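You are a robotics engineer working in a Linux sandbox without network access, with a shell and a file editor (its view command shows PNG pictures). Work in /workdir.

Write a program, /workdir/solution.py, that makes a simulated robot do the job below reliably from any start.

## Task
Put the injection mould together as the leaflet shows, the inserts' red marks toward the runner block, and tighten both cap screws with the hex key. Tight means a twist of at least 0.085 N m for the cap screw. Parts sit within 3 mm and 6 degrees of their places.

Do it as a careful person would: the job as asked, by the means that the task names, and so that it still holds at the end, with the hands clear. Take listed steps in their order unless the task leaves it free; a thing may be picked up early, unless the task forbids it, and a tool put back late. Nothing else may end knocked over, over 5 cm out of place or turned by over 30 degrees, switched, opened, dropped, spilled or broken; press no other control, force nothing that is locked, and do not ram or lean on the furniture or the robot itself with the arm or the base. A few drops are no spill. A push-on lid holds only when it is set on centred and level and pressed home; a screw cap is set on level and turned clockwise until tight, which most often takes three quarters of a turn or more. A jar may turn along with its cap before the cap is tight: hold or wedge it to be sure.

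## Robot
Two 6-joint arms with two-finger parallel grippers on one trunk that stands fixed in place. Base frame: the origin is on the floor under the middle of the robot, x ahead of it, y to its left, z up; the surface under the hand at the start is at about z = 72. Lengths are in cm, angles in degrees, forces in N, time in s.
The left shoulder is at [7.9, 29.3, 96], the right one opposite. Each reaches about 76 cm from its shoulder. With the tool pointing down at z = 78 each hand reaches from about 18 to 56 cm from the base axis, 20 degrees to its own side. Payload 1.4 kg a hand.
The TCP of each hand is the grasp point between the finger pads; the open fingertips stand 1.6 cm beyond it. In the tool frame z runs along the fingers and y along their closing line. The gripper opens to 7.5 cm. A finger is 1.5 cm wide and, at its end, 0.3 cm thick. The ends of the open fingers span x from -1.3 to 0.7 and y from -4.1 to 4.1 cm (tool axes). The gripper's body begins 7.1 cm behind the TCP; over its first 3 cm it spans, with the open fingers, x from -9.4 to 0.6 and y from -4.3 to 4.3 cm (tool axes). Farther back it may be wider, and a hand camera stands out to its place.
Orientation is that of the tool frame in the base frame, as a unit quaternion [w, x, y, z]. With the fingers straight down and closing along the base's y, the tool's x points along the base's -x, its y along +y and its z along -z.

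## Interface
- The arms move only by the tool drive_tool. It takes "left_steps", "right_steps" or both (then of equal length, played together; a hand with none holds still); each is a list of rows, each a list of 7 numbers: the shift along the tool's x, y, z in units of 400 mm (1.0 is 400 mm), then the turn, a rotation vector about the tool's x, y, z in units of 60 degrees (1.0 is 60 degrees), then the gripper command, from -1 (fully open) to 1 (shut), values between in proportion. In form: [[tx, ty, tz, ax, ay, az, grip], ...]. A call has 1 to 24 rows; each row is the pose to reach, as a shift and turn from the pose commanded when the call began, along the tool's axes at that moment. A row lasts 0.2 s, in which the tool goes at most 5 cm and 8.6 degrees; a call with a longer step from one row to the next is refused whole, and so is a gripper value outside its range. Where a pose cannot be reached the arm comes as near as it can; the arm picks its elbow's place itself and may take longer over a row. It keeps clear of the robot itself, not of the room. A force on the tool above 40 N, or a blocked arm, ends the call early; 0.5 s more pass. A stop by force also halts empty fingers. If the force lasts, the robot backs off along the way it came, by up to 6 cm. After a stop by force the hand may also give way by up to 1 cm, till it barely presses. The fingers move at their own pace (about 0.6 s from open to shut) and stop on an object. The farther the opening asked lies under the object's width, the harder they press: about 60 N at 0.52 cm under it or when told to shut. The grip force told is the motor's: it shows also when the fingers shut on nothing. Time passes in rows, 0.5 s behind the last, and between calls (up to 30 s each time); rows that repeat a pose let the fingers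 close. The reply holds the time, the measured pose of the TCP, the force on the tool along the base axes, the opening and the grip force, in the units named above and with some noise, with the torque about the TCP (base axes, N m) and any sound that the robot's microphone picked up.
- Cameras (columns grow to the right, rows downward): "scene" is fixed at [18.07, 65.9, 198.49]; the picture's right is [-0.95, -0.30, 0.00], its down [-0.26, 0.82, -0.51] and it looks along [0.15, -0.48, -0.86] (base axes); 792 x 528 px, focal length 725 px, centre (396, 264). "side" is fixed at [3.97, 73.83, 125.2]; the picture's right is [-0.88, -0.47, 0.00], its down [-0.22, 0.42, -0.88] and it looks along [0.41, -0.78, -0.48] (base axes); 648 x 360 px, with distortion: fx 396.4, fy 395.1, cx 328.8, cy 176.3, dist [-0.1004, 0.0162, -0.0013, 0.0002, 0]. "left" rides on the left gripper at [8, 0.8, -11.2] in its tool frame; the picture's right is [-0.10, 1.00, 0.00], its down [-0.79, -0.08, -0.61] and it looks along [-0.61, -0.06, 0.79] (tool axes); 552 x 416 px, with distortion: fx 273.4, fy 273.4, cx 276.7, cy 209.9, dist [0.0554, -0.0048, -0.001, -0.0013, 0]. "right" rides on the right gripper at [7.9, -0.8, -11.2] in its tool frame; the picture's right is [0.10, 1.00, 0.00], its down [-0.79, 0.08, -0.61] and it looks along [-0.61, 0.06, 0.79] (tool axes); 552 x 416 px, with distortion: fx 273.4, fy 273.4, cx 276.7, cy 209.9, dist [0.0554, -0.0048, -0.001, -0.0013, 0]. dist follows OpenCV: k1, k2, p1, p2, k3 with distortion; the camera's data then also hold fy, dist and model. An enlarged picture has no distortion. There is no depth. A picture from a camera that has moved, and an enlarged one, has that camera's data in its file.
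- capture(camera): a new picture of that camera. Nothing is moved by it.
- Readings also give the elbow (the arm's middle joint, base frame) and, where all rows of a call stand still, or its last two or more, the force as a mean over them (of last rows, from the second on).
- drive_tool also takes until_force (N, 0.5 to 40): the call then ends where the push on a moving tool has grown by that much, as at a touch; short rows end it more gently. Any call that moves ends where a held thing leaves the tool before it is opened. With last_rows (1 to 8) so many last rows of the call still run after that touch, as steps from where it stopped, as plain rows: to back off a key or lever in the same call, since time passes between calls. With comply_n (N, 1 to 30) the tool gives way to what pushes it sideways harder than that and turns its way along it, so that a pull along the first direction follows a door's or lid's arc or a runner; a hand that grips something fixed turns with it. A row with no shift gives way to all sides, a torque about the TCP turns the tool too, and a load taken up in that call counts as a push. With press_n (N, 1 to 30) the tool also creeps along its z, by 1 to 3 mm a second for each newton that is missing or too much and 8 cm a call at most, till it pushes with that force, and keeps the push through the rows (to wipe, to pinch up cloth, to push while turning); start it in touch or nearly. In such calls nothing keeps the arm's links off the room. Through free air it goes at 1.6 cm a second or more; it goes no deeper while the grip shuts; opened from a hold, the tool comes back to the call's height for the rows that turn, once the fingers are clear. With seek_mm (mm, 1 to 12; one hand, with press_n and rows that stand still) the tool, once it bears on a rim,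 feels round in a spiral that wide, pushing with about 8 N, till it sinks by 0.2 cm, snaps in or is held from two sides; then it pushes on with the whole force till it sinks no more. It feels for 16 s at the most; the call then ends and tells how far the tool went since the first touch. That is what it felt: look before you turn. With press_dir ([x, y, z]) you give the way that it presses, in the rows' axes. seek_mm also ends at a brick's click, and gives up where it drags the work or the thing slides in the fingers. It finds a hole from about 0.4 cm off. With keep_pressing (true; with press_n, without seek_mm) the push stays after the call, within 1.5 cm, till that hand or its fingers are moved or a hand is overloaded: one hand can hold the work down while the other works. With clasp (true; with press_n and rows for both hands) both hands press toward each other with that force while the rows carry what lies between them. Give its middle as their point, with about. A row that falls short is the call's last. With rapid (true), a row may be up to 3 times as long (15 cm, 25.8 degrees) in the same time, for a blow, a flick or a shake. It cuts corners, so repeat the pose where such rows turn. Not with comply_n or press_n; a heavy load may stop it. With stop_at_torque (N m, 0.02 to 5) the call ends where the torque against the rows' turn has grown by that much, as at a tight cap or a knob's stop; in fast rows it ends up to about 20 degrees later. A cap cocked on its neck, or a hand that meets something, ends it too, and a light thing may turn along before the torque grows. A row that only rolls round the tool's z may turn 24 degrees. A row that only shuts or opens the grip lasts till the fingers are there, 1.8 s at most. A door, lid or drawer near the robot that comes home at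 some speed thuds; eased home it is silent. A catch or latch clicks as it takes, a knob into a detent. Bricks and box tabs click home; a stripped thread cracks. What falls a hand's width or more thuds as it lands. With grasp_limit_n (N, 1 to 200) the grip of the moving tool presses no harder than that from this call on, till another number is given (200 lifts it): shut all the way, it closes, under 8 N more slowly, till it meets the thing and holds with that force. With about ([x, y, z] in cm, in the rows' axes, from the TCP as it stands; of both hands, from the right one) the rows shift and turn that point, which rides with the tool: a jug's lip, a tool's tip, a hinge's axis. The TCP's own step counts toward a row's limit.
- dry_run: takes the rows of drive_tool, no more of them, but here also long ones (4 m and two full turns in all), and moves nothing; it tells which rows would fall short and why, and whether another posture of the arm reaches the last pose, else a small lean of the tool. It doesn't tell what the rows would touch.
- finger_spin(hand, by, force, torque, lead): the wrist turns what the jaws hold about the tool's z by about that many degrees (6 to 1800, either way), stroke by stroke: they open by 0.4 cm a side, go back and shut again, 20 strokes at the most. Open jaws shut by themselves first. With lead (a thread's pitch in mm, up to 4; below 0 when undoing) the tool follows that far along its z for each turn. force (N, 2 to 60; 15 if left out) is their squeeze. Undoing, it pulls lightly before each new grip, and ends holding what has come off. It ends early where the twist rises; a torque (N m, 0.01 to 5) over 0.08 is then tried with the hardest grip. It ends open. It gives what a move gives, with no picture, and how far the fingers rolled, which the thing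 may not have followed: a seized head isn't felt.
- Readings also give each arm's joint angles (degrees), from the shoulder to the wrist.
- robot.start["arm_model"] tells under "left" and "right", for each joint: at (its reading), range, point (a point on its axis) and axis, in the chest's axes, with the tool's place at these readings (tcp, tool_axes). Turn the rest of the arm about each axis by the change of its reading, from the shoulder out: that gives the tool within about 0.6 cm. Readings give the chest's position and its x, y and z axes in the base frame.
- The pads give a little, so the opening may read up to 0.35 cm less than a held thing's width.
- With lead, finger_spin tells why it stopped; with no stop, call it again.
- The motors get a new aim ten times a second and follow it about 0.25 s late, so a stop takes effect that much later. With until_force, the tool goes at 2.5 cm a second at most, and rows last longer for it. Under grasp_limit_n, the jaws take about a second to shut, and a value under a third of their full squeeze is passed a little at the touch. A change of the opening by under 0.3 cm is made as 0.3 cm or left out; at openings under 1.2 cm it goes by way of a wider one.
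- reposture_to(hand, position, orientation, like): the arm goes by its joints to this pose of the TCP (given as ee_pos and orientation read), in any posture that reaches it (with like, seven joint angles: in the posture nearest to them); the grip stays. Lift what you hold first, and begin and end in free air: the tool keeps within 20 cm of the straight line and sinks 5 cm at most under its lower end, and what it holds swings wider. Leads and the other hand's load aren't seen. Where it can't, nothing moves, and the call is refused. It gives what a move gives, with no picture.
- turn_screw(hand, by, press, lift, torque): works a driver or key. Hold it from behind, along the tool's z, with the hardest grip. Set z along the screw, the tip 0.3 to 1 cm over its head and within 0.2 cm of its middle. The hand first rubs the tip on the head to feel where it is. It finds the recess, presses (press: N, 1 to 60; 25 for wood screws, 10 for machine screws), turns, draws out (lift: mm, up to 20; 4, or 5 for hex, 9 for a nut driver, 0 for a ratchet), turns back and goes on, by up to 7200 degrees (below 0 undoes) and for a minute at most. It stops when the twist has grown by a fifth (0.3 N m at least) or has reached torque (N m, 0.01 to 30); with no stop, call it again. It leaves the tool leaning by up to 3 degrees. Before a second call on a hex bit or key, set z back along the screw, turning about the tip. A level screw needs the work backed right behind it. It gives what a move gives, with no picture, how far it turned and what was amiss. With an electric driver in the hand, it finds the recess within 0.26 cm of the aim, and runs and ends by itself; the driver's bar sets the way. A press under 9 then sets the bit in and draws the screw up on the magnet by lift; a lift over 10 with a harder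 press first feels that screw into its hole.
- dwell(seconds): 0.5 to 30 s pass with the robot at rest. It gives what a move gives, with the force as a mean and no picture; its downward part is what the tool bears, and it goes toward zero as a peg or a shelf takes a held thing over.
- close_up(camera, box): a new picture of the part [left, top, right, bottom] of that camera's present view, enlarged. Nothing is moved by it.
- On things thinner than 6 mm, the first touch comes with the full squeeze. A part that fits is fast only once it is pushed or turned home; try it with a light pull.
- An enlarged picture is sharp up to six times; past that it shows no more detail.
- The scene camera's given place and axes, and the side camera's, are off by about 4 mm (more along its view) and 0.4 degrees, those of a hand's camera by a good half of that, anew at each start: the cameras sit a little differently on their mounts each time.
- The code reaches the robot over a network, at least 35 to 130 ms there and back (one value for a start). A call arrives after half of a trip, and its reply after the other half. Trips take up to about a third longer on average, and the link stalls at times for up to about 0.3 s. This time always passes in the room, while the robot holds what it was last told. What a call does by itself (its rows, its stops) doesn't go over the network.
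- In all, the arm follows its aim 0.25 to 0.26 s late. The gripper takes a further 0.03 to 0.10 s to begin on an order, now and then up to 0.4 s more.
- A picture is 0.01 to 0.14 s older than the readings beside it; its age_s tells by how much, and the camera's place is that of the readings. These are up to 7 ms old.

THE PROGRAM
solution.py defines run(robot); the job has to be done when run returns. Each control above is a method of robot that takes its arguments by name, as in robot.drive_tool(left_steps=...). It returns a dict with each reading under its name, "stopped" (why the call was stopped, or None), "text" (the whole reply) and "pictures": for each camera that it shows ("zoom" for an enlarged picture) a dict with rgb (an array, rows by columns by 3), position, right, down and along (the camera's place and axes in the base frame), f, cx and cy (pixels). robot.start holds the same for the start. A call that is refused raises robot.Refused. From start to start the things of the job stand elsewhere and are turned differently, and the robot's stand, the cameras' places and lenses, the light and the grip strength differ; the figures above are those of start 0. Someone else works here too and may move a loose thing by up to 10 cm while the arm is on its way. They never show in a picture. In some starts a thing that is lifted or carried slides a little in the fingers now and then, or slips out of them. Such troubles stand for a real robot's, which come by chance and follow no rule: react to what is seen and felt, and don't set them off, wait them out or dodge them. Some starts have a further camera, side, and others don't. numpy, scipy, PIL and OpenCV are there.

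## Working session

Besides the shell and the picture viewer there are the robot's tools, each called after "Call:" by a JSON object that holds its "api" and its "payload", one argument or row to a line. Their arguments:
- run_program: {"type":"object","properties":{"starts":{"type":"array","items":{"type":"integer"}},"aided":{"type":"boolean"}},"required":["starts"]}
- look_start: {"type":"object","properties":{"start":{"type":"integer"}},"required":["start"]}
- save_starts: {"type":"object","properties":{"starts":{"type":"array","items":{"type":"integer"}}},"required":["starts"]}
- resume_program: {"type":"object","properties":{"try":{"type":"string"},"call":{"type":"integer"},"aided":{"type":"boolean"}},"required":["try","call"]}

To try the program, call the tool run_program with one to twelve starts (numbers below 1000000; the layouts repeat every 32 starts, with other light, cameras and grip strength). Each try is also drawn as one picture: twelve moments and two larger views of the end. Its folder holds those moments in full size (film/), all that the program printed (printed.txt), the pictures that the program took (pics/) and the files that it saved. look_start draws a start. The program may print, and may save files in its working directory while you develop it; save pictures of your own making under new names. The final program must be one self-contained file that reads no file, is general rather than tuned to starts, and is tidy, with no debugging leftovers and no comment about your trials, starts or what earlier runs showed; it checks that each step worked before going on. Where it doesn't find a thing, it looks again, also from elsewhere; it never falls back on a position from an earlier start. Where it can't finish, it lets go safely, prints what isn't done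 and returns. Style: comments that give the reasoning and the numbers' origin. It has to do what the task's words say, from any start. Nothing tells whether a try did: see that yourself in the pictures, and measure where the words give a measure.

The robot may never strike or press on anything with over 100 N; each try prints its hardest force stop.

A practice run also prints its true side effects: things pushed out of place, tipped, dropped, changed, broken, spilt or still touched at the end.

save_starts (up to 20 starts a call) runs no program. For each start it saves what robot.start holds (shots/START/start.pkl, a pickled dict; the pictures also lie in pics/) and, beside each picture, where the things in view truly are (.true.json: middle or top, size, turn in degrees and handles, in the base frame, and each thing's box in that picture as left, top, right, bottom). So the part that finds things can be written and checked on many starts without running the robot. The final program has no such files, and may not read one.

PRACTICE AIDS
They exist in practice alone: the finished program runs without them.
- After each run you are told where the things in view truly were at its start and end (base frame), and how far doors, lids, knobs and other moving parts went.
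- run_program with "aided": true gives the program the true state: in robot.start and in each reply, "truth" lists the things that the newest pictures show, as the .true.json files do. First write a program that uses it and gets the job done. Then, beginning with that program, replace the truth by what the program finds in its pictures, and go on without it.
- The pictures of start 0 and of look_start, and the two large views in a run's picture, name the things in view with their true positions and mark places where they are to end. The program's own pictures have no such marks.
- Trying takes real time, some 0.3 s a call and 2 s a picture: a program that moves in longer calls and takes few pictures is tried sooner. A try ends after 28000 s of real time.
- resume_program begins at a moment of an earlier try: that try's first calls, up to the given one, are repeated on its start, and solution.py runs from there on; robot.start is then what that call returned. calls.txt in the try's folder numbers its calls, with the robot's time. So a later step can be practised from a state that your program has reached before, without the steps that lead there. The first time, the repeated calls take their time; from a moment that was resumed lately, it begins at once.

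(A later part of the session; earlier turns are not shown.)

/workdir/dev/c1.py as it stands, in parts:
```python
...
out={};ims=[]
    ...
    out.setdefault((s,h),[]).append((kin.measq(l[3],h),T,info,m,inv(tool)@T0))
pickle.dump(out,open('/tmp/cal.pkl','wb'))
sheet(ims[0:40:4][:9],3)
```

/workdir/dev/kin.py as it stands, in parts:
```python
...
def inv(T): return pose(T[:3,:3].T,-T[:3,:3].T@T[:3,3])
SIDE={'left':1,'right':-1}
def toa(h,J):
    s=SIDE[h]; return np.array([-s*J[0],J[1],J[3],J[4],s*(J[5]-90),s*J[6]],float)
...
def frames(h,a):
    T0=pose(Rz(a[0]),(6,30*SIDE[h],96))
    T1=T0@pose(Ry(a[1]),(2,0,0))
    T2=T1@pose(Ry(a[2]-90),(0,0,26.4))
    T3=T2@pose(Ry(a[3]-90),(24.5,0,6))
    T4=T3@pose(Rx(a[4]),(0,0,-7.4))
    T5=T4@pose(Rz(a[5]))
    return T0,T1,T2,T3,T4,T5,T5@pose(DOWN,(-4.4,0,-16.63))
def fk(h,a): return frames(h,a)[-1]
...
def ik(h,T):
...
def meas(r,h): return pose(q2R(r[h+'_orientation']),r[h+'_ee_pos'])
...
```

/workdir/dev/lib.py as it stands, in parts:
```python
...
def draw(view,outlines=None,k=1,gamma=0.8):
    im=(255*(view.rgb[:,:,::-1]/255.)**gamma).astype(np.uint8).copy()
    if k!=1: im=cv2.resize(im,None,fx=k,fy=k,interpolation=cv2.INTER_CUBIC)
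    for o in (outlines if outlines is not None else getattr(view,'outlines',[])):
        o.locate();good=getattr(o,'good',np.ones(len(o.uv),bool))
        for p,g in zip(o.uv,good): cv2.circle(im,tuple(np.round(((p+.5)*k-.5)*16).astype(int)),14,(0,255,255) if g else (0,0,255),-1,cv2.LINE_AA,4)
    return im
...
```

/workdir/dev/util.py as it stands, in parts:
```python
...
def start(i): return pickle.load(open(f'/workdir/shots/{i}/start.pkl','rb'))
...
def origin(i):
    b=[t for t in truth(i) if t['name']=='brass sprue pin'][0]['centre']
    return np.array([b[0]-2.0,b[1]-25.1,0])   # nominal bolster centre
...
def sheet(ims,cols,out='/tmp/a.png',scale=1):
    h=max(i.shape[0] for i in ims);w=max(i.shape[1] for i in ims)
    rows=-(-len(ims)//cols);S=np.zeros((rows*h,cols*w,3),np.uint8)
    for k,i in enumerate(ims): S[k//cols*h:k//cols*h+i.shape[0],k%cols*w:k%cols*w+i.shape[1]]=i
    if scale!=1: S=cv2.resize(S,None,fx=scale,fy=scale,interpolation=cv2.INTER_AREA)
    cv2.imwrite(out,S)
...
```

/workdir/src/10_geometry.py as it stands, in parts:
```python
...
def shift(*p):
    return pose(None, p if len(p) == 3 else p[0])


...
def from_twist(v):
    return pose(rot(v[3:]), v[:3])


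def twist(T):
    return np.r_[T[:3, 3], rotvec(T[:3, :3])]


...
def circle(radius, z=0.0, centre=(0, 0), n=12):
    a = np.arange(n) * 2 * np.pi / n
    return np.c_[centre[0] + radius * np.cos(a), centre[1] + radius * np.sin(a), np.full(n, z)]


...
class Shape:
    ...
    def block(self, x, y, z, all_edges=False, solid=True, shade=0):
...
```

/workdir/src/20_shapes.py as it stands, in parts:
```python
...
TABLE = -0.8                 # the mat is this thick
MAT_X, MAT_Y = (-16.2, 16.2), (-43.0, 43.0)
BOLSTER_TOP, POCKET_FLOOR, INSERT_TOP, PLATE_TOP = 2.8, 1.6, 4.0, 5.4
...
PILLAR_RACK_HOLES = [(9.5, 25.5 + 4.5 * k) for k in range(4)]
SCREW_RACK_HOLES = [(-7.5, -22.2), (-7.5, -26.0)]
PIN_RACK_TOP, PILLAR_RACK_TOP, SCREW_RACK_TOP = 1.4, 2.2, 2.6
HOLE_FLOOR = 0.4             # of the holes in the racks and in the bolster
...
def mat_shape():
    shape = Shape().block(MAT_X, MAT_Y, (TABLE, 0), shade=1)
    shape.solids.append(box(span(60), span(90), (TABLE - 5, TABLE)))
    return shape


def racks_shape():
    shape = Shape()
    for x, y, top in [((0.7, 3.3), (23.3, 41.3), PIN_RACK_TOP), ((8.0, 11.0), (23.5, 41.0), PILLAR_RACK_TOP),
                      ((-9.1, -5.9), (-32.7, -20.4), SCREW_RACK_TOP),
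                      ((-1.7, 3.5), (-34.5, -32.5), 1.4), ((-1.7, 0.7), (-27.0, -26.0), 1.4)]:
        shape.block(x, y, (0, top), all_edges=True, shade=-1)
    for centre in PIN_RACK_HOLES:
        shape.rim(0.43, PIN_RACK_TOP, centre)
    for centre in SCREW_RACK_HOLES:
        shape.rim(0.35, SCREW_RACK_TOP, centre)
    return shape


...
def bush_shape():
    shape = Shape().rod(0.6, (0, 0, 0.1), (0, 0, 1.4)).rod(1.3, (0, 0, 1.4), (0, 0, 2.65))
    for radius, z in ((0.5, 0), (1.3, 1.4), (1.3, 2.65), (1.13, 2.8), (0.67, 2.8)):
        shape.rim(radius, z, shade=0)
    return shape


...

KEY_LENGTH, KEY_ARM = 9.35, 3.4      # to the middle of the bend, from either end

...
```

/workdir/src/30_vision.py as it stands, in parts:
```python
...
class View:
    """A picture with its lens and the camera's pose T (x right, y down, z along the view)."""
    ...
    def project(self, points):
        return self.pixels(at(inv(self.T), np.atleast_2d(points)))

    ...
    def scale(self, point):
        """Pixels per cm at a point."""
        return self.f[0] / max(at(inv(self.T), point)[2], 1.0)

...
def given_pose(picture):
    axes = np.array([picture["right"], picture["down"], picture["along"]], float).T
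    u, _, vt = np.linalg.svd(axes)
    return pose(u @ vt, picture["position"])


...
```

View /tmp/a.png

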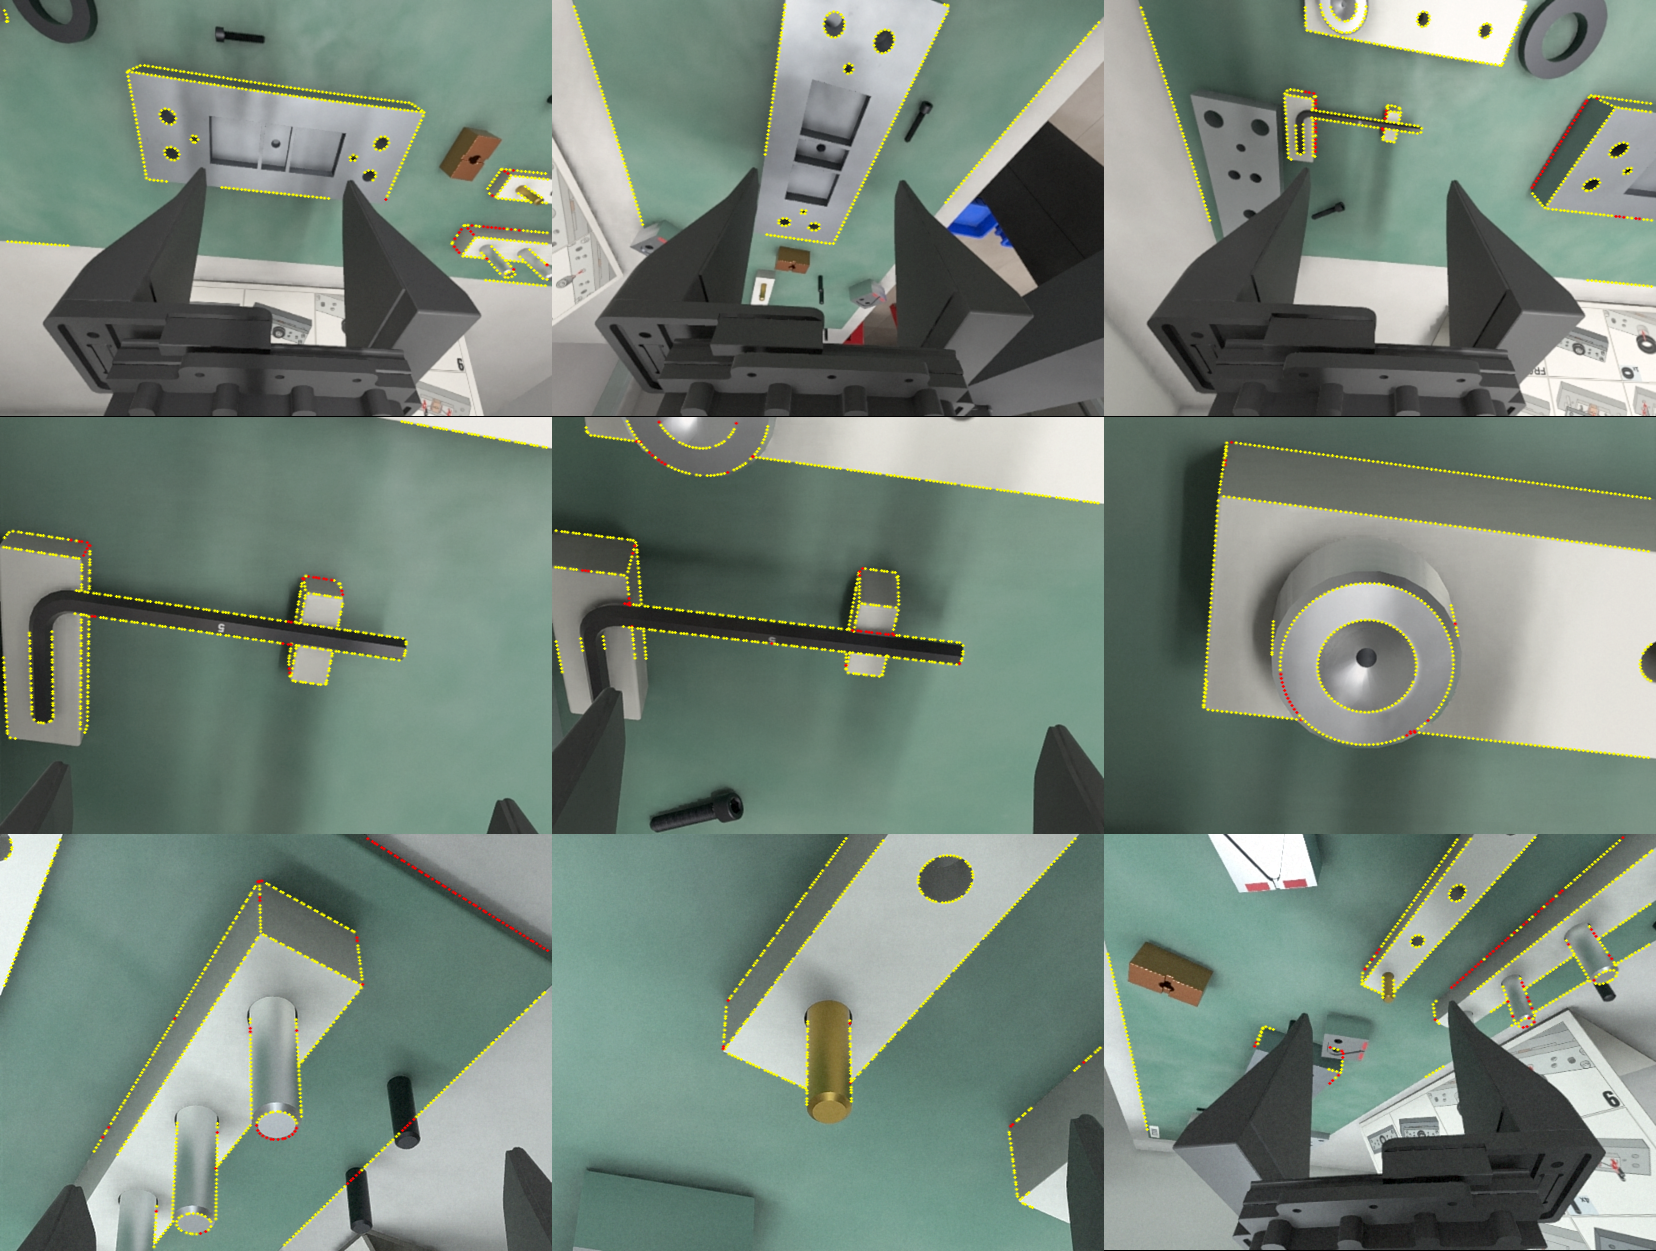

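```bash
cd /workdir && python3 - <<'E'
import re
p='src/20_shapes.py';s=open(p).read()
s=s.replace("MAT_X, MAT_Y = (-16.2, 16.2), (-43.0, 43.0)","MAT_X, MAT_Y = (-16.0, 16.9), (-43.0, 43.0)")
s=s.replace("block(MAT_X, MAT_Y, (TABLE, 0), shade=1)","block(MAT_X, MAT_Y, (TABLE, 0), all_edges=True)")
s=s.replace("SCREW_RACK_HOLES = [(-7.5, -22.2), (-7.5, -26.0)]","SCREW_RACK_HOLES = [(-7.5, -22.17), (-7.5, -26.0)]")
s=s.replace("= 1.4, 2.2, 2.6","= 1.4, 2.18, 2.56").replace("(-32.7, -20.4)","(-32.7, -20.36)")
s=s.replace("((-1.7, 3.5), (-34.5, -32.5), 1.4), ((-1.7, 0.7), (-27.0, -26.0), 1.4)","((-1.65, 3.55), (-34.52, -32.52), 1.32), ((-1.65, 0.73), (-27.0, -26.0), 1.32)")
s=s.replace("shape.rim(0.43, PIN","shape.rim(0.455, PIN").replace("(1.3, 2.65), (1.13, 2.8)","(1.3, 2.68), (1.18, 2.8)").replace("(0, 0, 2.65))","(0, 0, 2.68))")
s=s.replace("KEY_LENGTH, KEY_ARM = 9.35, 3.4 ","KEY_LENGTH, KEY_ARM = 9.26, 3.34 ")
open(p,'w').write(s)
E
./p dev/c1.py > /tmp/c1.txt
cat > dev/c3.py <<'E'
from lib import *
import kin
from scipy.optimize import least_squares
cal=pickle.load(open('/tmp/cal.pkl','rb'))
def torque(h,a):
    F=kin.frames(h,a);m=[(1,(0,0,13),1.4),(2,(12,0,5),1.0),(3,(0,0,-4),.5),(4,(0,0,-3),.4),(5,(0,0,-8),.7)]
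    t=np.zeros(6)
    for j,k in enumerate((2,1,1,1,0,2)):
        for l,p,kg in m:
            if l>=j: t[j]+=np.cross(at(F[l],p)-F[j][:3,3],-Z*kg*.0981)@F[j][:3,k]
    return t
for key,D in cal.items():
    h=key[1];D=[d for d in D if d[3]>.7]
    for name,use in(('offs',[0,1]),('offs+sag',[0,1,2]),('offs+sag+base',[0,1,2,3]),('offs+gain',[0,1,4]),('offs+sign',[0,1,5])):
        sig=np.r_[[3]*6,[.25]*3,[.25]*3,[1]*6,[.5]*3,[.5]*3,[.03]*6,[1]*6]*np.repeat([1 if k in use else 1e-6 for k in range(6)],6)
        def errs(x):
            x=x*sig;out=[]
            for q,T,info,m,M in D:
                t=torque(h,q);P=from_twist(x[18:24]*[1,1,1,1,1,1])@kin.fk(h,q+x[:6]+x[12:18]*t+x[24:30]*(q-[0,30,100,50,0,0])+x[30:36]*np.tanh(t/.1))@M@from_twist(x[6:12])
                out.append(twist(inv(T)@P))
            return out
        L=[np.linalg.cholesky(np.linalg.inv(np.linalg.inv(d[2]+1e-3*np.eye(6))*2+np.diag([.02]*3+[.05]*3)**2)).T for d in D]
        r=least_squares(lambda x:np.r_[np.concatenate([l@e for l,e in zip(L,errs(x))]),x],np.zeros(36),max_nfev=8)
        x=r.x*sig;E=np.array(errs(r.x))
        print(key,name,'chi/n %.1f'%(2*r.cost/len(D)/6),'rms',np.sqrt((E**2).mean(0)),'off',x[:6],'mnt',x[6:9],*[x[6*k:6*k+6] for k in use[2:]])
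E
./p dev/c3.py
```

```text
(10, 'right') offs chi/n 27.3 rms [0.22 0.12 0.14 0.28 0.23 0.24] off [-0.08  0.4   0.11 -0.07  0.62  2.34] mnt [-0.13  0.24  0.01]
(10, 'right') offs+sag chi/n 24.2 rms [0.2  0.13 0.15 0.33 0.26 0.24] off [-0.06  0.48  0.04 -0.05  0.45  2.3 ] mnt [-0.12  0.18  0.  ] [-0.   -0.01 -0.02  0.5  -2.83 -0.  ]
(10, 'right') offs+sag+base chi/n 5.4 rms [0.06 0.09 0.07 0.14 0.15 0.18] off [-0.97 -0.68  1.91 -0.11  0.69  2.4 ] mnt [-0.09 -0.17  0.2 ] [-0.    0.08 -0.14  0.69  0.71 -0.  ] [ 1.68 -0.25 -0.06 -0.15 -0.91  0.82]
(10, 'right') offs+gain chi/n 11.5 rms [0.13 0.14 0.07 0.33 0.26 0.38] off [-0.02  0.79 -0.44  0.08  0.61  2.45] mnt [-0.07  0.12 -0.17] [-0.02  0.    0.   -0.    0.02 -0.01]
(10, 'right') offs+sign chi/n 24.2 rms [0.2  0.12 0.14 0.32 0.27 0.25] off [-0.06  0.36  0.04 -0.19  0.43  2.29] mnt [-0.12  0.22 -0.04] [-0.    0.04  0.    0.12 -0.6   0.  ]
(10, 'left') offs chi/n 11.7 rms [0.19 0.58 0.26 1.42 0.59 0.27] off [ 1.02  1.31  0.95 -0.91 -3.58 -2.13] mnt [ 0.44  0.92 -0.2 ]
(10, 'left') offs+sag chi/n 8.0 rms [0.19 0.56 0.24 1.38 0.64 0.26] off [ 1.19  2.64 -1.69 -1.   -3.87 -2.35] mnt [ 0.4   0.98 -0.18] [ 0.   -0.16  0.6  -0.47 -0.04 -0.  ]
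(10, 'left') offs+sag+base chi/n 5.6 rms [0.17 0.57 0.17 1.39 0.54 0.16] off [ 1.38  0.03  0.96  1.09 -3.78 -1.82] mnt [-0.54  0.92 -0.01] [ 0.    0.05 -0.18 -0.44 -2.14 -0.  ] [ 1.21  1.22 -1.16  0.26 -0.4  -0.46]
(10, 'left') offs+gain chi/n 6.6 rms [0.16 0.57 0.23 1.38 0.48 0.29] off [ 1.04  2.06  1.53 -1.72 -3.79 -1.66] mnt [ 0.44  1.43 -0.58] [ 0.   -0.05 -0.02  0.01  0.    0.02]
(10, 'left') offs+sign chi/n 8.8 rms [0.19 0.57 0.21 1.43 0.66 0.2 ] off [ 1.11  0.54  0.63 -0.11 -4.01 -2.32] mnt [0.46 0.5  0.14] [-0.    0.06  0.07  0.41  0.36  0.  ]
(20, 'right') offs chi/n 157.3 rms [0.33 0.43 0.32 1.48 1.21 0.86] off [-1.24  0.73 -2.67  3.86  1.75 -0.26] mnt [-0.08 -0.3   0.45]
(20, 'right') offs+sag chi/n 128.6 rms [0.32 0.4  0.35 1.38 1.22 0.87] off [-1.22 -0.61  7.24  5.65  1.94 -0.28] mnt [-0.14 -0.7   0.69] [ 0.    0.2  -2.39  1.    2.42 -0.  ]
(20, 'right') offs+sag+base chi/n 88.5 rms [0.3  0.38 0.3  1.31 1.06 0.79] off [-1.54 -7.18 17.84  9.08  2.93 -0.83] mnt [-0.12  0.27 -0.34] [-0.    0.6  -4.58  2.48  1.79  0.  ] [ 2.61 -2.17 -4.43 -0.98 -1.3   1.02]
(20, 'right') offs+gain chi/n 109.0 rms [0.29 0.39 0.45 1.28 1.15 0.92] off [-0.87  1.29 -3.89  5.2   1.86 -0.29] mnt [-0.19 -0.45  0.36] [-0.02  0.11  0.09  0.1  -0.02 -0.01]
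(20, 'right') offs+sign chi/n 155.8 rms [0.34 0.44 0.33 1.5  1.22 0.86] off [-1.24  0.55 -2.63  4.25  1.82 -0.24] mnt [-0.09 -0.45  0.61] [-0.    0.06 -0.29  0.22  0.4   0.  ]
(20, 'left') offs chi/n 5.6 rms [0.16 0.3  0.12 0.58 0.35 0.21] off [ 0.45  0.02  0.44 -1.53  0.08  6.32] mnt [-0.16  0.   -0.21]
(20, 'left') offs+sag chi/n 4.7 rms [0.16 0.22 0.11 0.45 0.35 0.19] off [ 0.42 -1.51  1.49 -0.91  0.02  6.31] mnt [-0.1  -0.27  0.08] [-0.    0.1  -0.26  1.03  0.81  0.  ]
(20, 'left') offs+sag+base chi/n 3.7 rms [0.17 0.18 0.1  0.32 0.35 0.23] off [ 0.74  0.97 -0.3  -1.86 -0.03  6.3 ] mnt [ 0.23 -0.1  -0.05] [-0.   -0.    0.11  0.69  1.14 -0.  ] [ 0.71 -0.03  0.08  0.06 -0.83 -0.36]
(20, 'left') offs+gain chi/n 4.9 rms [0.16 0.25 0.12 0.52 0.35 0.21] off [ 0.43 -0.29  0.55 -1.36 -0.01  6.34] mnt [-0.13 -0.08 -0.09] [-0.    0.   -0.   -0.01 -0.01  0.  ]
(20, 'left') offs+sign chi/n 5.5 rms [0.16 0.29 0.12 0.58 0.36 0.21] off [ 0.45 -0.01  0.41 -1.46  0.04  6.31] mnt [-0.15  0.   -0.18] [ 0.   -0.    0.05 -0.    0.11  0.  ]
```

```bash
cd /workdir && cat > dev/c4.py <<'E'
from lib import *
import kin
from scipy.optimize import least_squares
cal=pickle.load(open('/tmp/cal.pkl','rb'))
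mnt={10:[-.039,-.074,.23,-.04,.15,.2],20:[-.087,.219,0,.03,.1,-.04]}
for s in(20,10):
    h='right'
    for q,T,info,m,M in cal[s,h]:
        a=kin.ik(h,T@inv(M@from_twist(np.array(mnt[s]))));print(s,'%.2f'%m,q.round(),None if a is None else a-q, twist(inv(kin.fk(h,q))@T@inv(M@from_twist(np.array(mnt[s])))))
E
./p dev/c4.py
```

```text
20 0.89 [ 31.  53.  52.  76.   1. -32.] [-1.34  2.06 -3.55  3.81  1.93  0.03] [ 0.05 -0.58 -0.17 -0.49  2.97  1.39]
20 0.85 [ 38.  32.  93.  41. -11. -36.] [-1.84  0.89 -0.92  2.21  2.3   0.64] [ 0.17 -0.92  0.26 -0.11  3.1   0.75]
20 0.97 [35. 55. 47. 76. -1. 24.] [-1.34  2.83 -5.07  4.56  1.6   0.07] [ 0.56 -0.4   0.01 -2.41  1.47  1.25]
20 0.90 [ 30.  50.  62.  70.  -1. -79.] [-1.28  1.97 -3.    3.54  1.6   0.12] [-0.46 -0.43  0.05  2.14  2.16  1.15]
20 0.95 [32. 46. 68. 64.  8. 67.] [-1.75  2.08 -3.04  3.78  1.65  0.2 ] [ 1.02  0.14  0.12 -2.98 -0.56  1.95]
20 0.90 [-3. 41. 86. 55.  1.  4.] [-0.79  1.62 -2.82  3.26  1.86 -0.3 ] [ 0.09  0.06 -0.2  -2.05  1.89  1.17]
20 0.86 [ -4.  20. 120.  22.   1.   4.] [-0.89  1.33 -1.9   2.76  1.99 -0.28] [ 0.22  0.08  0.04 -1.88  2.03  1.22]
20 0.85 [  2.  25. 110.  38. -18. -71.] [-1.11  1.35 -2.29  2.87  2.13 -0.34] [-0.05 -0.06  0.    1.38  2.6   0.85]
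20 0.83 [-13.  30. 102.  48.  24.  93.] [-0.68  1.93 -3.39  3.5   1.44 -0.45] [-0.05 -0.2  -0.2  -1.49 -1.53  1.91]
20 0.91 [ -8.  28. 105.  49.   1.   9.] [-1.06  1.45 -2.29  2.78  2.01 -0.54] [ 0.04  0.06 -0.19 -2.33  1.57  1.68]
20 0.88 [-11.   2. 141.  14.   3.  10.] [-0.75  1.41 -1.53  2.18  1.85 -0.47] [ 0.19  0.24  0.08 -1.88  1.72  1.33]
20 0.75 [-7. 37. 91. 26.  3.  7.] [-3.2  -2.3  -0.52  0.51  9.1   2.01] [-1.48 -0.29 -1.81 -7.2  -3.68  0.51]
20 0.86 [ -9.  18. 117.  42.   8.  78.] [-0.67  1.57 -2.27  2.61  1.38 -0.62] [-0.04  0.05  0.   -2.03 -0.96  1.59]
20 0.80 [-7. 69. 27. 80.  8. 77.] None [ 0.98  1.21  1.33 -4.99 -0.67  2.61]
20 0.92 [  6.  31. 106.  36.   0.  -6.] [-1.32  1.5  -2.3   3.09  1.98 -0.13] [ 0.15 -0.24 -0.06 -1.61  2.43  1.49]
20 0.90 [ 15.  22. 118.  32.  -1. -14.] [-1.53  1.28 -1.69  2.59  2.03  0.1 ] [ 0.19 -0.3  -0.03 -1.29  2.56  1.41]
20 0.87 [ 15.  20. 118.  34.   6.  44.] [-1.62  1.24 -1.99  3.05  1.48  0.01] [ 0.52 -0.13 -0.15 -2.38  0.62  1.85]
10 0.89 [ 26.  46.  66.  69.   1. -27.] [-0.18  0.74 -1.33  1.15  0.32  2.69] [-0.06 -0.22 -0.07 -0.06  0.64 -2.5 ]
10 0.88 [ 32.  26. 103.  36. -10. -30.] [-0.62  0.31 -0.17  0.51  0.51  2.93] [ 0.06 -0.55  0.15  0.04  0.83 -2.45]
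10 0.94 [30. 46. 64. 69. -1. 29.] [-0.21  1.13 -1.97  1.38  0.05  2.56] [-0.07 -0.4  -0.01 -0.31  0.45 -2.36]
10 0.92 [ 24.  44.  73.  66.  -1. -73.] [-0.21  0.85 -1.23  1.05  0.28  2.76] [-0.09 -0.18  0.05  0.54  0.48 -2.56]
10 0.96 [26. 40. 78. 61.  9. 73.] [-0.53  1.09 -1.53  1.38 -0.03  2.61] [ 0.39 -0.33  0.07 -0.81  0.26 -1.95]
10 0.86 [-10.  39.  84.  56.   1.  11.] [ 0.13  0.14 -0.78  1.07  0.94  2.41] [-0.04  0.18 -0.24 -1.02  0.22 -2.53]
10 0.88 [-12.  21. 118.  23.   3.  11.] [ 0.24 -0.12 -0.14  0.87  0.5   2.01] [ 0.14  0.18 -0.13 -0.69  0.49 -2.2 ]
10 0.94 [ -6.  24. 111.  35. -17. -62.] [-0.05 -0.06 -0.42  1.03  1.    2.38] [ 0.23 -0.19 -0.25 -0.02  1.13 -2.49]
10 0.91 [-21.  34.  96.  54.  24. 101.] [ 0.24  0.31 -0.96  0.76  0.6   2.22] [-0.36 -0.42 -0.07 -0.07 -0.62 -2.39]
10 0.90 [-16.  30. 102.  50.   1.  17.] [-0.12 -0.25  0.15  0.28  1.06  2.27] [ 0.08  0.11 -0.08 -1.07 -0.16 -2.15]
10 0.88 [-22.   5. 138.  16.   8.  19.] [ 0.43 -0.38  0.16  0.75  0.52  1.94] [ 0.16  0.32 -0.12 -0.84  0.32 -2.26]
10 0.92 [-23.  37.  91.  27.   9.  21.] [ 0.17  0.26 -0.55  0.95  0.77  2.08] [-0.02  0.23  0.01 -1.04  0.32 -2.13]
10 0.92 [-18.  21. 114.  44.   9.  87.] [-0.    0.11 -0.44  0.53  0.45  2.05] [-0.15 -0.19 -0.07 -0.22 -0.44 -2.01]
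10 0.76 [-21.  70.  26.  83.   9.  90.] None [-0.4  -0.36  0.17 -0.61 -0.69 -2.43]
10 0.93 [  7.  19. 123.  30.  -0.  -6.] [-0.41  0.2  -0.47  0.93  0.79  2.6 ] [ 0.1  -0.19 -0.1  -0.68  0.72 -2.19]
10 0.89 [ 28.  24. 114.  35.  -4. -27.] [-0.47 -0.13 -0.01  0.56  0.36  2.85] [ 0.08 -0.45 -0.1  -0.08  0.54 -2.41]
10 0.90 [ 28.  24. 112.  35.   4.  30.] [-0.58  0.23 -0.6   1.06 -0.12  2.69] [ 0.28 -0.47 -0.14 -0.16  0.66 -2.07]
```

```bash
cd /workdir && python3 - <<'E'
p='dev/c3.py';s=open(p).read()
s=s.replace("D=[d for d in D if d[3]>.7]","D=[d for d in D if d[3]>.81 and np.linalg.inv(d[2])[0,0]<.1**2]\n    if h=='left': continue")
s=s.replace("(('offs',[0,1]),('offs+sag',[0,1,2]),('offs+sag+base',[0,1,2,3]),('offs+gain',[0,1,4]),('offs+sign',[0,1,5]))","(('offs',[0,1]),('base',[0,1,3]),('sag+base',[0,1,2,3]),('gain+base',[0,1,3,4]),('sign+base',[0,1,3,5]))")
s=s.replace("from_twist(x[18:24]*[1,1,1,1,1,1])","shift(6,-30,96)@from_twist(x[18:24])@shift(-6,30,-96)")
open(p,'w').write(s)
E
./p dev/c3.py
```

```text
(10, 'right') offs chi/n 27.8 rms [0.22 0.12 0.13 0.29 0.23 0.25] off [-0.13  0.41  0.03  0.01  0.61  2.37] mnt [-0.1   0.22  0.02]
(10, 'right') base chi/n 5.4 rms [0.07 0.09 0.06 0.17 0.16 0.18] off [-0.12  0.51  1.53 -0.77  0.72  2.36] mnt [-0.1  -0.01  0.02] [ 0.58  0.07  0.25 -0.18 -0.94 -0.  ]
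(10, 'right') sag+base chi/n 5.0 rms [0.06 0.09 0.06 0.13 0.16 0.18] off [-0.14  0.57  0.67 -0.96  0.7   2.38] mnt [-0.09 -0.22  0.22] [ 0.   -0.01  0.21  0.24  0.63  0.  ] [ 0.6   0.08  0.6  -0.18 -0.87 -0.  ]
(10, 'right') gain+base chi/n 4.9 rms [0.07 0.09 0.06 0.15 0.16 0.17] off [-0.15  0.02  1.27 -0.19  0.74  2.4 ] mnt [-0.1  -0.07  0.06] [ 0.6   0.09  0.   -0.19 -0.84 -0.  ] [-0.    0.01 -0.   -0.01  0.   -0.  ]
(10, 'right') sign+base chi/n 5.3 rms [0.07 0.09 0.06 0.14 0.16 0.17] off [-0.13  0.53  1.31 -0.69  0.73  2.38] mnt [-0.1  -0.09  0.1 ] [ 0.57  0.08  0.34 -0.17 -1.   -0.  ] [-0.    0.06  0.15  0.06  0.13  0.  ]
(20, 'right') offs chi/n 22.0 rms [0.23 0.18 0.12 0.23 0.19 0.24] off [-1.3   1.44 -2.04  2.69  1.96 -0.04] mnt [-0.09  0.28 -0.05]
(20, 'right') base chi/n 4.7 rms [0.07 0.11 0.06 0.17 0.16 0.2 ] off [-0.32  0.18  0.68  1.5   2.16 -0.9 ] mnt [-0.11  0.21 -0.16] [ 1.04 -0.46  0.07 -0.34 -0.29 -0.01]
(20, 'right') sag+base chi/n 4.4 rms [0.06 0.1  0.06 0.14 0.15 0.2 ] off [-0.37 -0.12 -0.17  1.44  2.04 -0.85] mnt [-0.1   0.05  0.  ] [ 0.    0.02  0.19  0.3   0.72 -0.  ] [ 1.06 -0.43  0.31 -0.23 -0.16 -0.01]
(20, 'right') gain+base chi/n 4.5 rms [0.07 0.11 0.06 0.16 0.15 0.19] off [-0.35 -0.23  0.53  1.94  2.14 -0.86] mnt [-0.11  0.19 -0.14] [ 1.07 -0.44 -0.13 -0.32 -0.2  -0.01] [-0.    0.01  0.   -0.   -0.   -0.  ]
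(20, 'right') sign+base chi/n 4.6 rms [0.07 0.11 0.06 0.18 0.15 0.19] off [-0.3   0.1   0.74  1.42  2.18 -0.92] mnt [-0.11  0.25 -0.19] [ 1.07 -0.48  0.05 -0.35 -0.27 -0.01] [-0.    0.01  0.08 -0.06  0.02  0.  ]
```

```bash
cd /workdir && df -h . | tail -1; du -sh runs shots; cat > /tmp/v.py <<'E'
from lib import *
import kin
for i in range(32):
    s=start(i);O=origin(i)
    print(i,O[:2],np.round(s['chest position'],1),'side' in s['pictures'],round(s['pictures']['left']['f']),twist(inv(kin.meas(s,'left'))@given_pose(s['pictures']['left']))[[0,1,2,5]].round(1),end=' | ' if i%2==0 else '\n')
print(start(0)['arm_model']['left'])
E
./p /tmp/v.py
cat > /tmp/v2.py <<'E'
from lib import *
import kin
def balls(h,a):
    F=kin.frames(h,a);B=[]
    for z in(5,12,19,26.4): B.append((at(F[1],(0,0,z)),4.5))
    for x in(4,9,14,19): B.append((at(F[2],(x,0,6)),3.8))
    B+=[(at(F[3],(0,0,0)),4.2),(at(F[4],(0,0,0)),3.5),(at(F[3],(6,0,-7.4)),3.8),(at(F[5],(0,0,-5)),3.5),(at(F[6],(8.3,.8*kin.SIDE[h],-11.5)),2)]
    return B
ims=[]
for i,c in((0,'side'),(10,'side'),(20,'scene'),(7,'side')):
    s=start(i);v=View(s['pictures'][c]);k=830/v.width;im=draw(v,[],k=k)
    for h in kin.SIDE:
        for p,r in balls(h,kin.toa(h,s[h+'_joint angles'])):
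            cv2.circle(im,tuple((v.project(p)[0]*k).astype(int)),int(r*v.scale(p)*k),(0,255,255),1)
    O=origin(i);P=v.project(O+np.array([[40,51.5,107],[8,51.5,107],[8,80,107]]))*k;cv2.polylines(im,[P.astype(int)],False,(0,0,255),1)
    ims.append(im)
sheet(ims,2)
E
./p /tmp/v2.py
```

```text
/dev/vda        252G  1.8G   80G   3% /
225M	runs
152M	shots
0 [ 39.5 -14.5] [-0.  0. 96.] True 273 [  7.9   0.8 -11.3  91.8] | 1 [ 44.5 -24.5] [ 0.  0. 96.] True 273 [  7.9   0.8 -11.3  91.8]
2 [ 44.5 -14.5] [-0.  0. 96.] True 273 [  7.9   0.8 -11.3  91.8] | 3 [ 39.5 -14.5] [-0.  0. 96.] True 273 [  8.    0.7 -11.3  91.9]
4 [ 44.5 -19.5] [ 0. -0. 96.] True 273 [  8.    0.8 -11.3  91.8] | 5 [ 44.5 -24.5] [-0.  0. 96.] True 273 [  7.9   0.8 -11.3  91.8]
6 [39.5 -9.5] [ 0. -0. 96.] True 273 [  8.    0.8 -11.3  91.8] | 7 [44.5 -4.5] [ 0. -0. 96.] True 273 [  8.    0.8 -11.3  91.8]
8 [ 39.5 -14.5] [ 0. -0. 96.] True 273 [  7.9   0.8 -11.3  91.7] | 9 [ 49.5 -14.5] [-0. -0. 96.] True 273 [  7.9   0.8 -11.3  91.9]
10 [44.5 -9.5] [ 0.  0. 96.] True 273 [  8.    0.7 -11.2  91.8] | 11 [ 44.5 -19.5] [-0. -0. 96.] True 273 [  8.    0.8 -11.3  91.7]
12 [ 39.5 -19.5] [ 0.  0. 96.] True 273 [  8.    0.8 -11.3  91.8] | 13 [ 44.5 -19.5] [-0. -0. 96.] True 273 [  8.    0.8 -11.3  91.8]
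14 [39.5 -9.5] [-0.  0. 96.] True 273 [  8.    0.8 -11.3  91.8] | 15 [ 44.5 -19.5] [ 0. -0. 96.] True 273 [  7.9   0.8 -11.3  91.8]
16 [ 39.5 -14.5] [-0. -0. 96.] True 273 [  8.    0.8 -11.3  91.8] | 17 [44.5 -9.5] [-0. -0. 96.] True 273 [  7.9   0.8 -11.3  91.7]
18 [ 39.5 -19.5] [-0. -0. 96.] True 273 [  8.    0.8 -11.3  91.8] | 19 [ 44.5 -14.5] [-0. -0. 96.] True 273 [  7.9   0.8 -11.3  91.7]
20 [44.5 -4.5] [ 0. -0. 96.] True 273 [  8.    0.8 -11.3  91.8] | 21 [49.5 -9.5] [-0.  0. 96.] True 273 [  8.    0.8 -11.3  91.8]
22 [ 39.5 -19.5] [-0. -0. 96.] True 273 [  8.    0.8 -11.3  91.8] | 23 [39.5 -4.5] [ 0. -0. 96.] True 273 [  7.9   0.7 -11.3  91.7]
24 [39.5 -9.5] [ 0.  0. 96.] True 273 [  8.    0.7 -11.2  91.7] | 25 [ 39.5 -19.5] [ 0.  0. 96.] True 273 [  8.    0.8 -11.3  91.8]
26 [44.5 -9.5] [-0.  0. 96.] True 273 [  7.9   0.8 -11.2  91.9] | 27 [ 39.5 -24.5] [ 0.  0. 96.] True 273 [  7.9   0.8 -11.3  91.8]
28 [ 39.5 -19.5] [-0.  0. 96.] True 273 [  8.    0.7 -11.3  91.8] | 29 [ 44.5 -14.5] [ 0. -0. 96.] True 273 [  7.9   0.8 -11.3  91.8]
30 [ 44.5 -14.5] [ 0.  0. 96.] True 273 [  8.    0.8 -11.3  91.7] | 31 [ 44.5 -14.5] [ 0. -0. 96.] True 273 [  8.    0.8 -11.3  91.7]
{'at': [21.2, 20.67, 0.0, 86.63, 71.95, 90.12, 20.56], 'range': [[-148.0, 173.0], [-88.0, 118.0], [0.0, 0.0], [2.0, 175.0], [-88.0, 88.0], [2.0, 178.0], [-118.0, 118.0]], 'point': [[6.0, 30.0, -4.09], [7.86, 29.27, 0.0], [7.86, 29.27, 0.0], [16.55, 25.9, 24.7], [40.03, 16.8, 23.14], [43.8, 15.34, 15.79], [40.16, 16.76, 12.21]], 'axis': [[0.0, 0.0, -1.0], [0.3616, 0.9323, 0.0], [0.0, 0.0, 0.0], [0.3616, 0.9323, 0.0], [0.3616, 0.9323, 0.0], [0.9323, -0.3615, 0.0129], [-0.0128, 0.0027, 0.9999]], 'slides': [False, False, False, False, False, False, False], 'tcp': [35.93, 16.77, -0.95], 'tool_axes': [[-0.9999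, 0.011, -0.0128], [0.0111, 0.9999, -0.0025], [0.0128, -0.0027, -0.9999]]}
```

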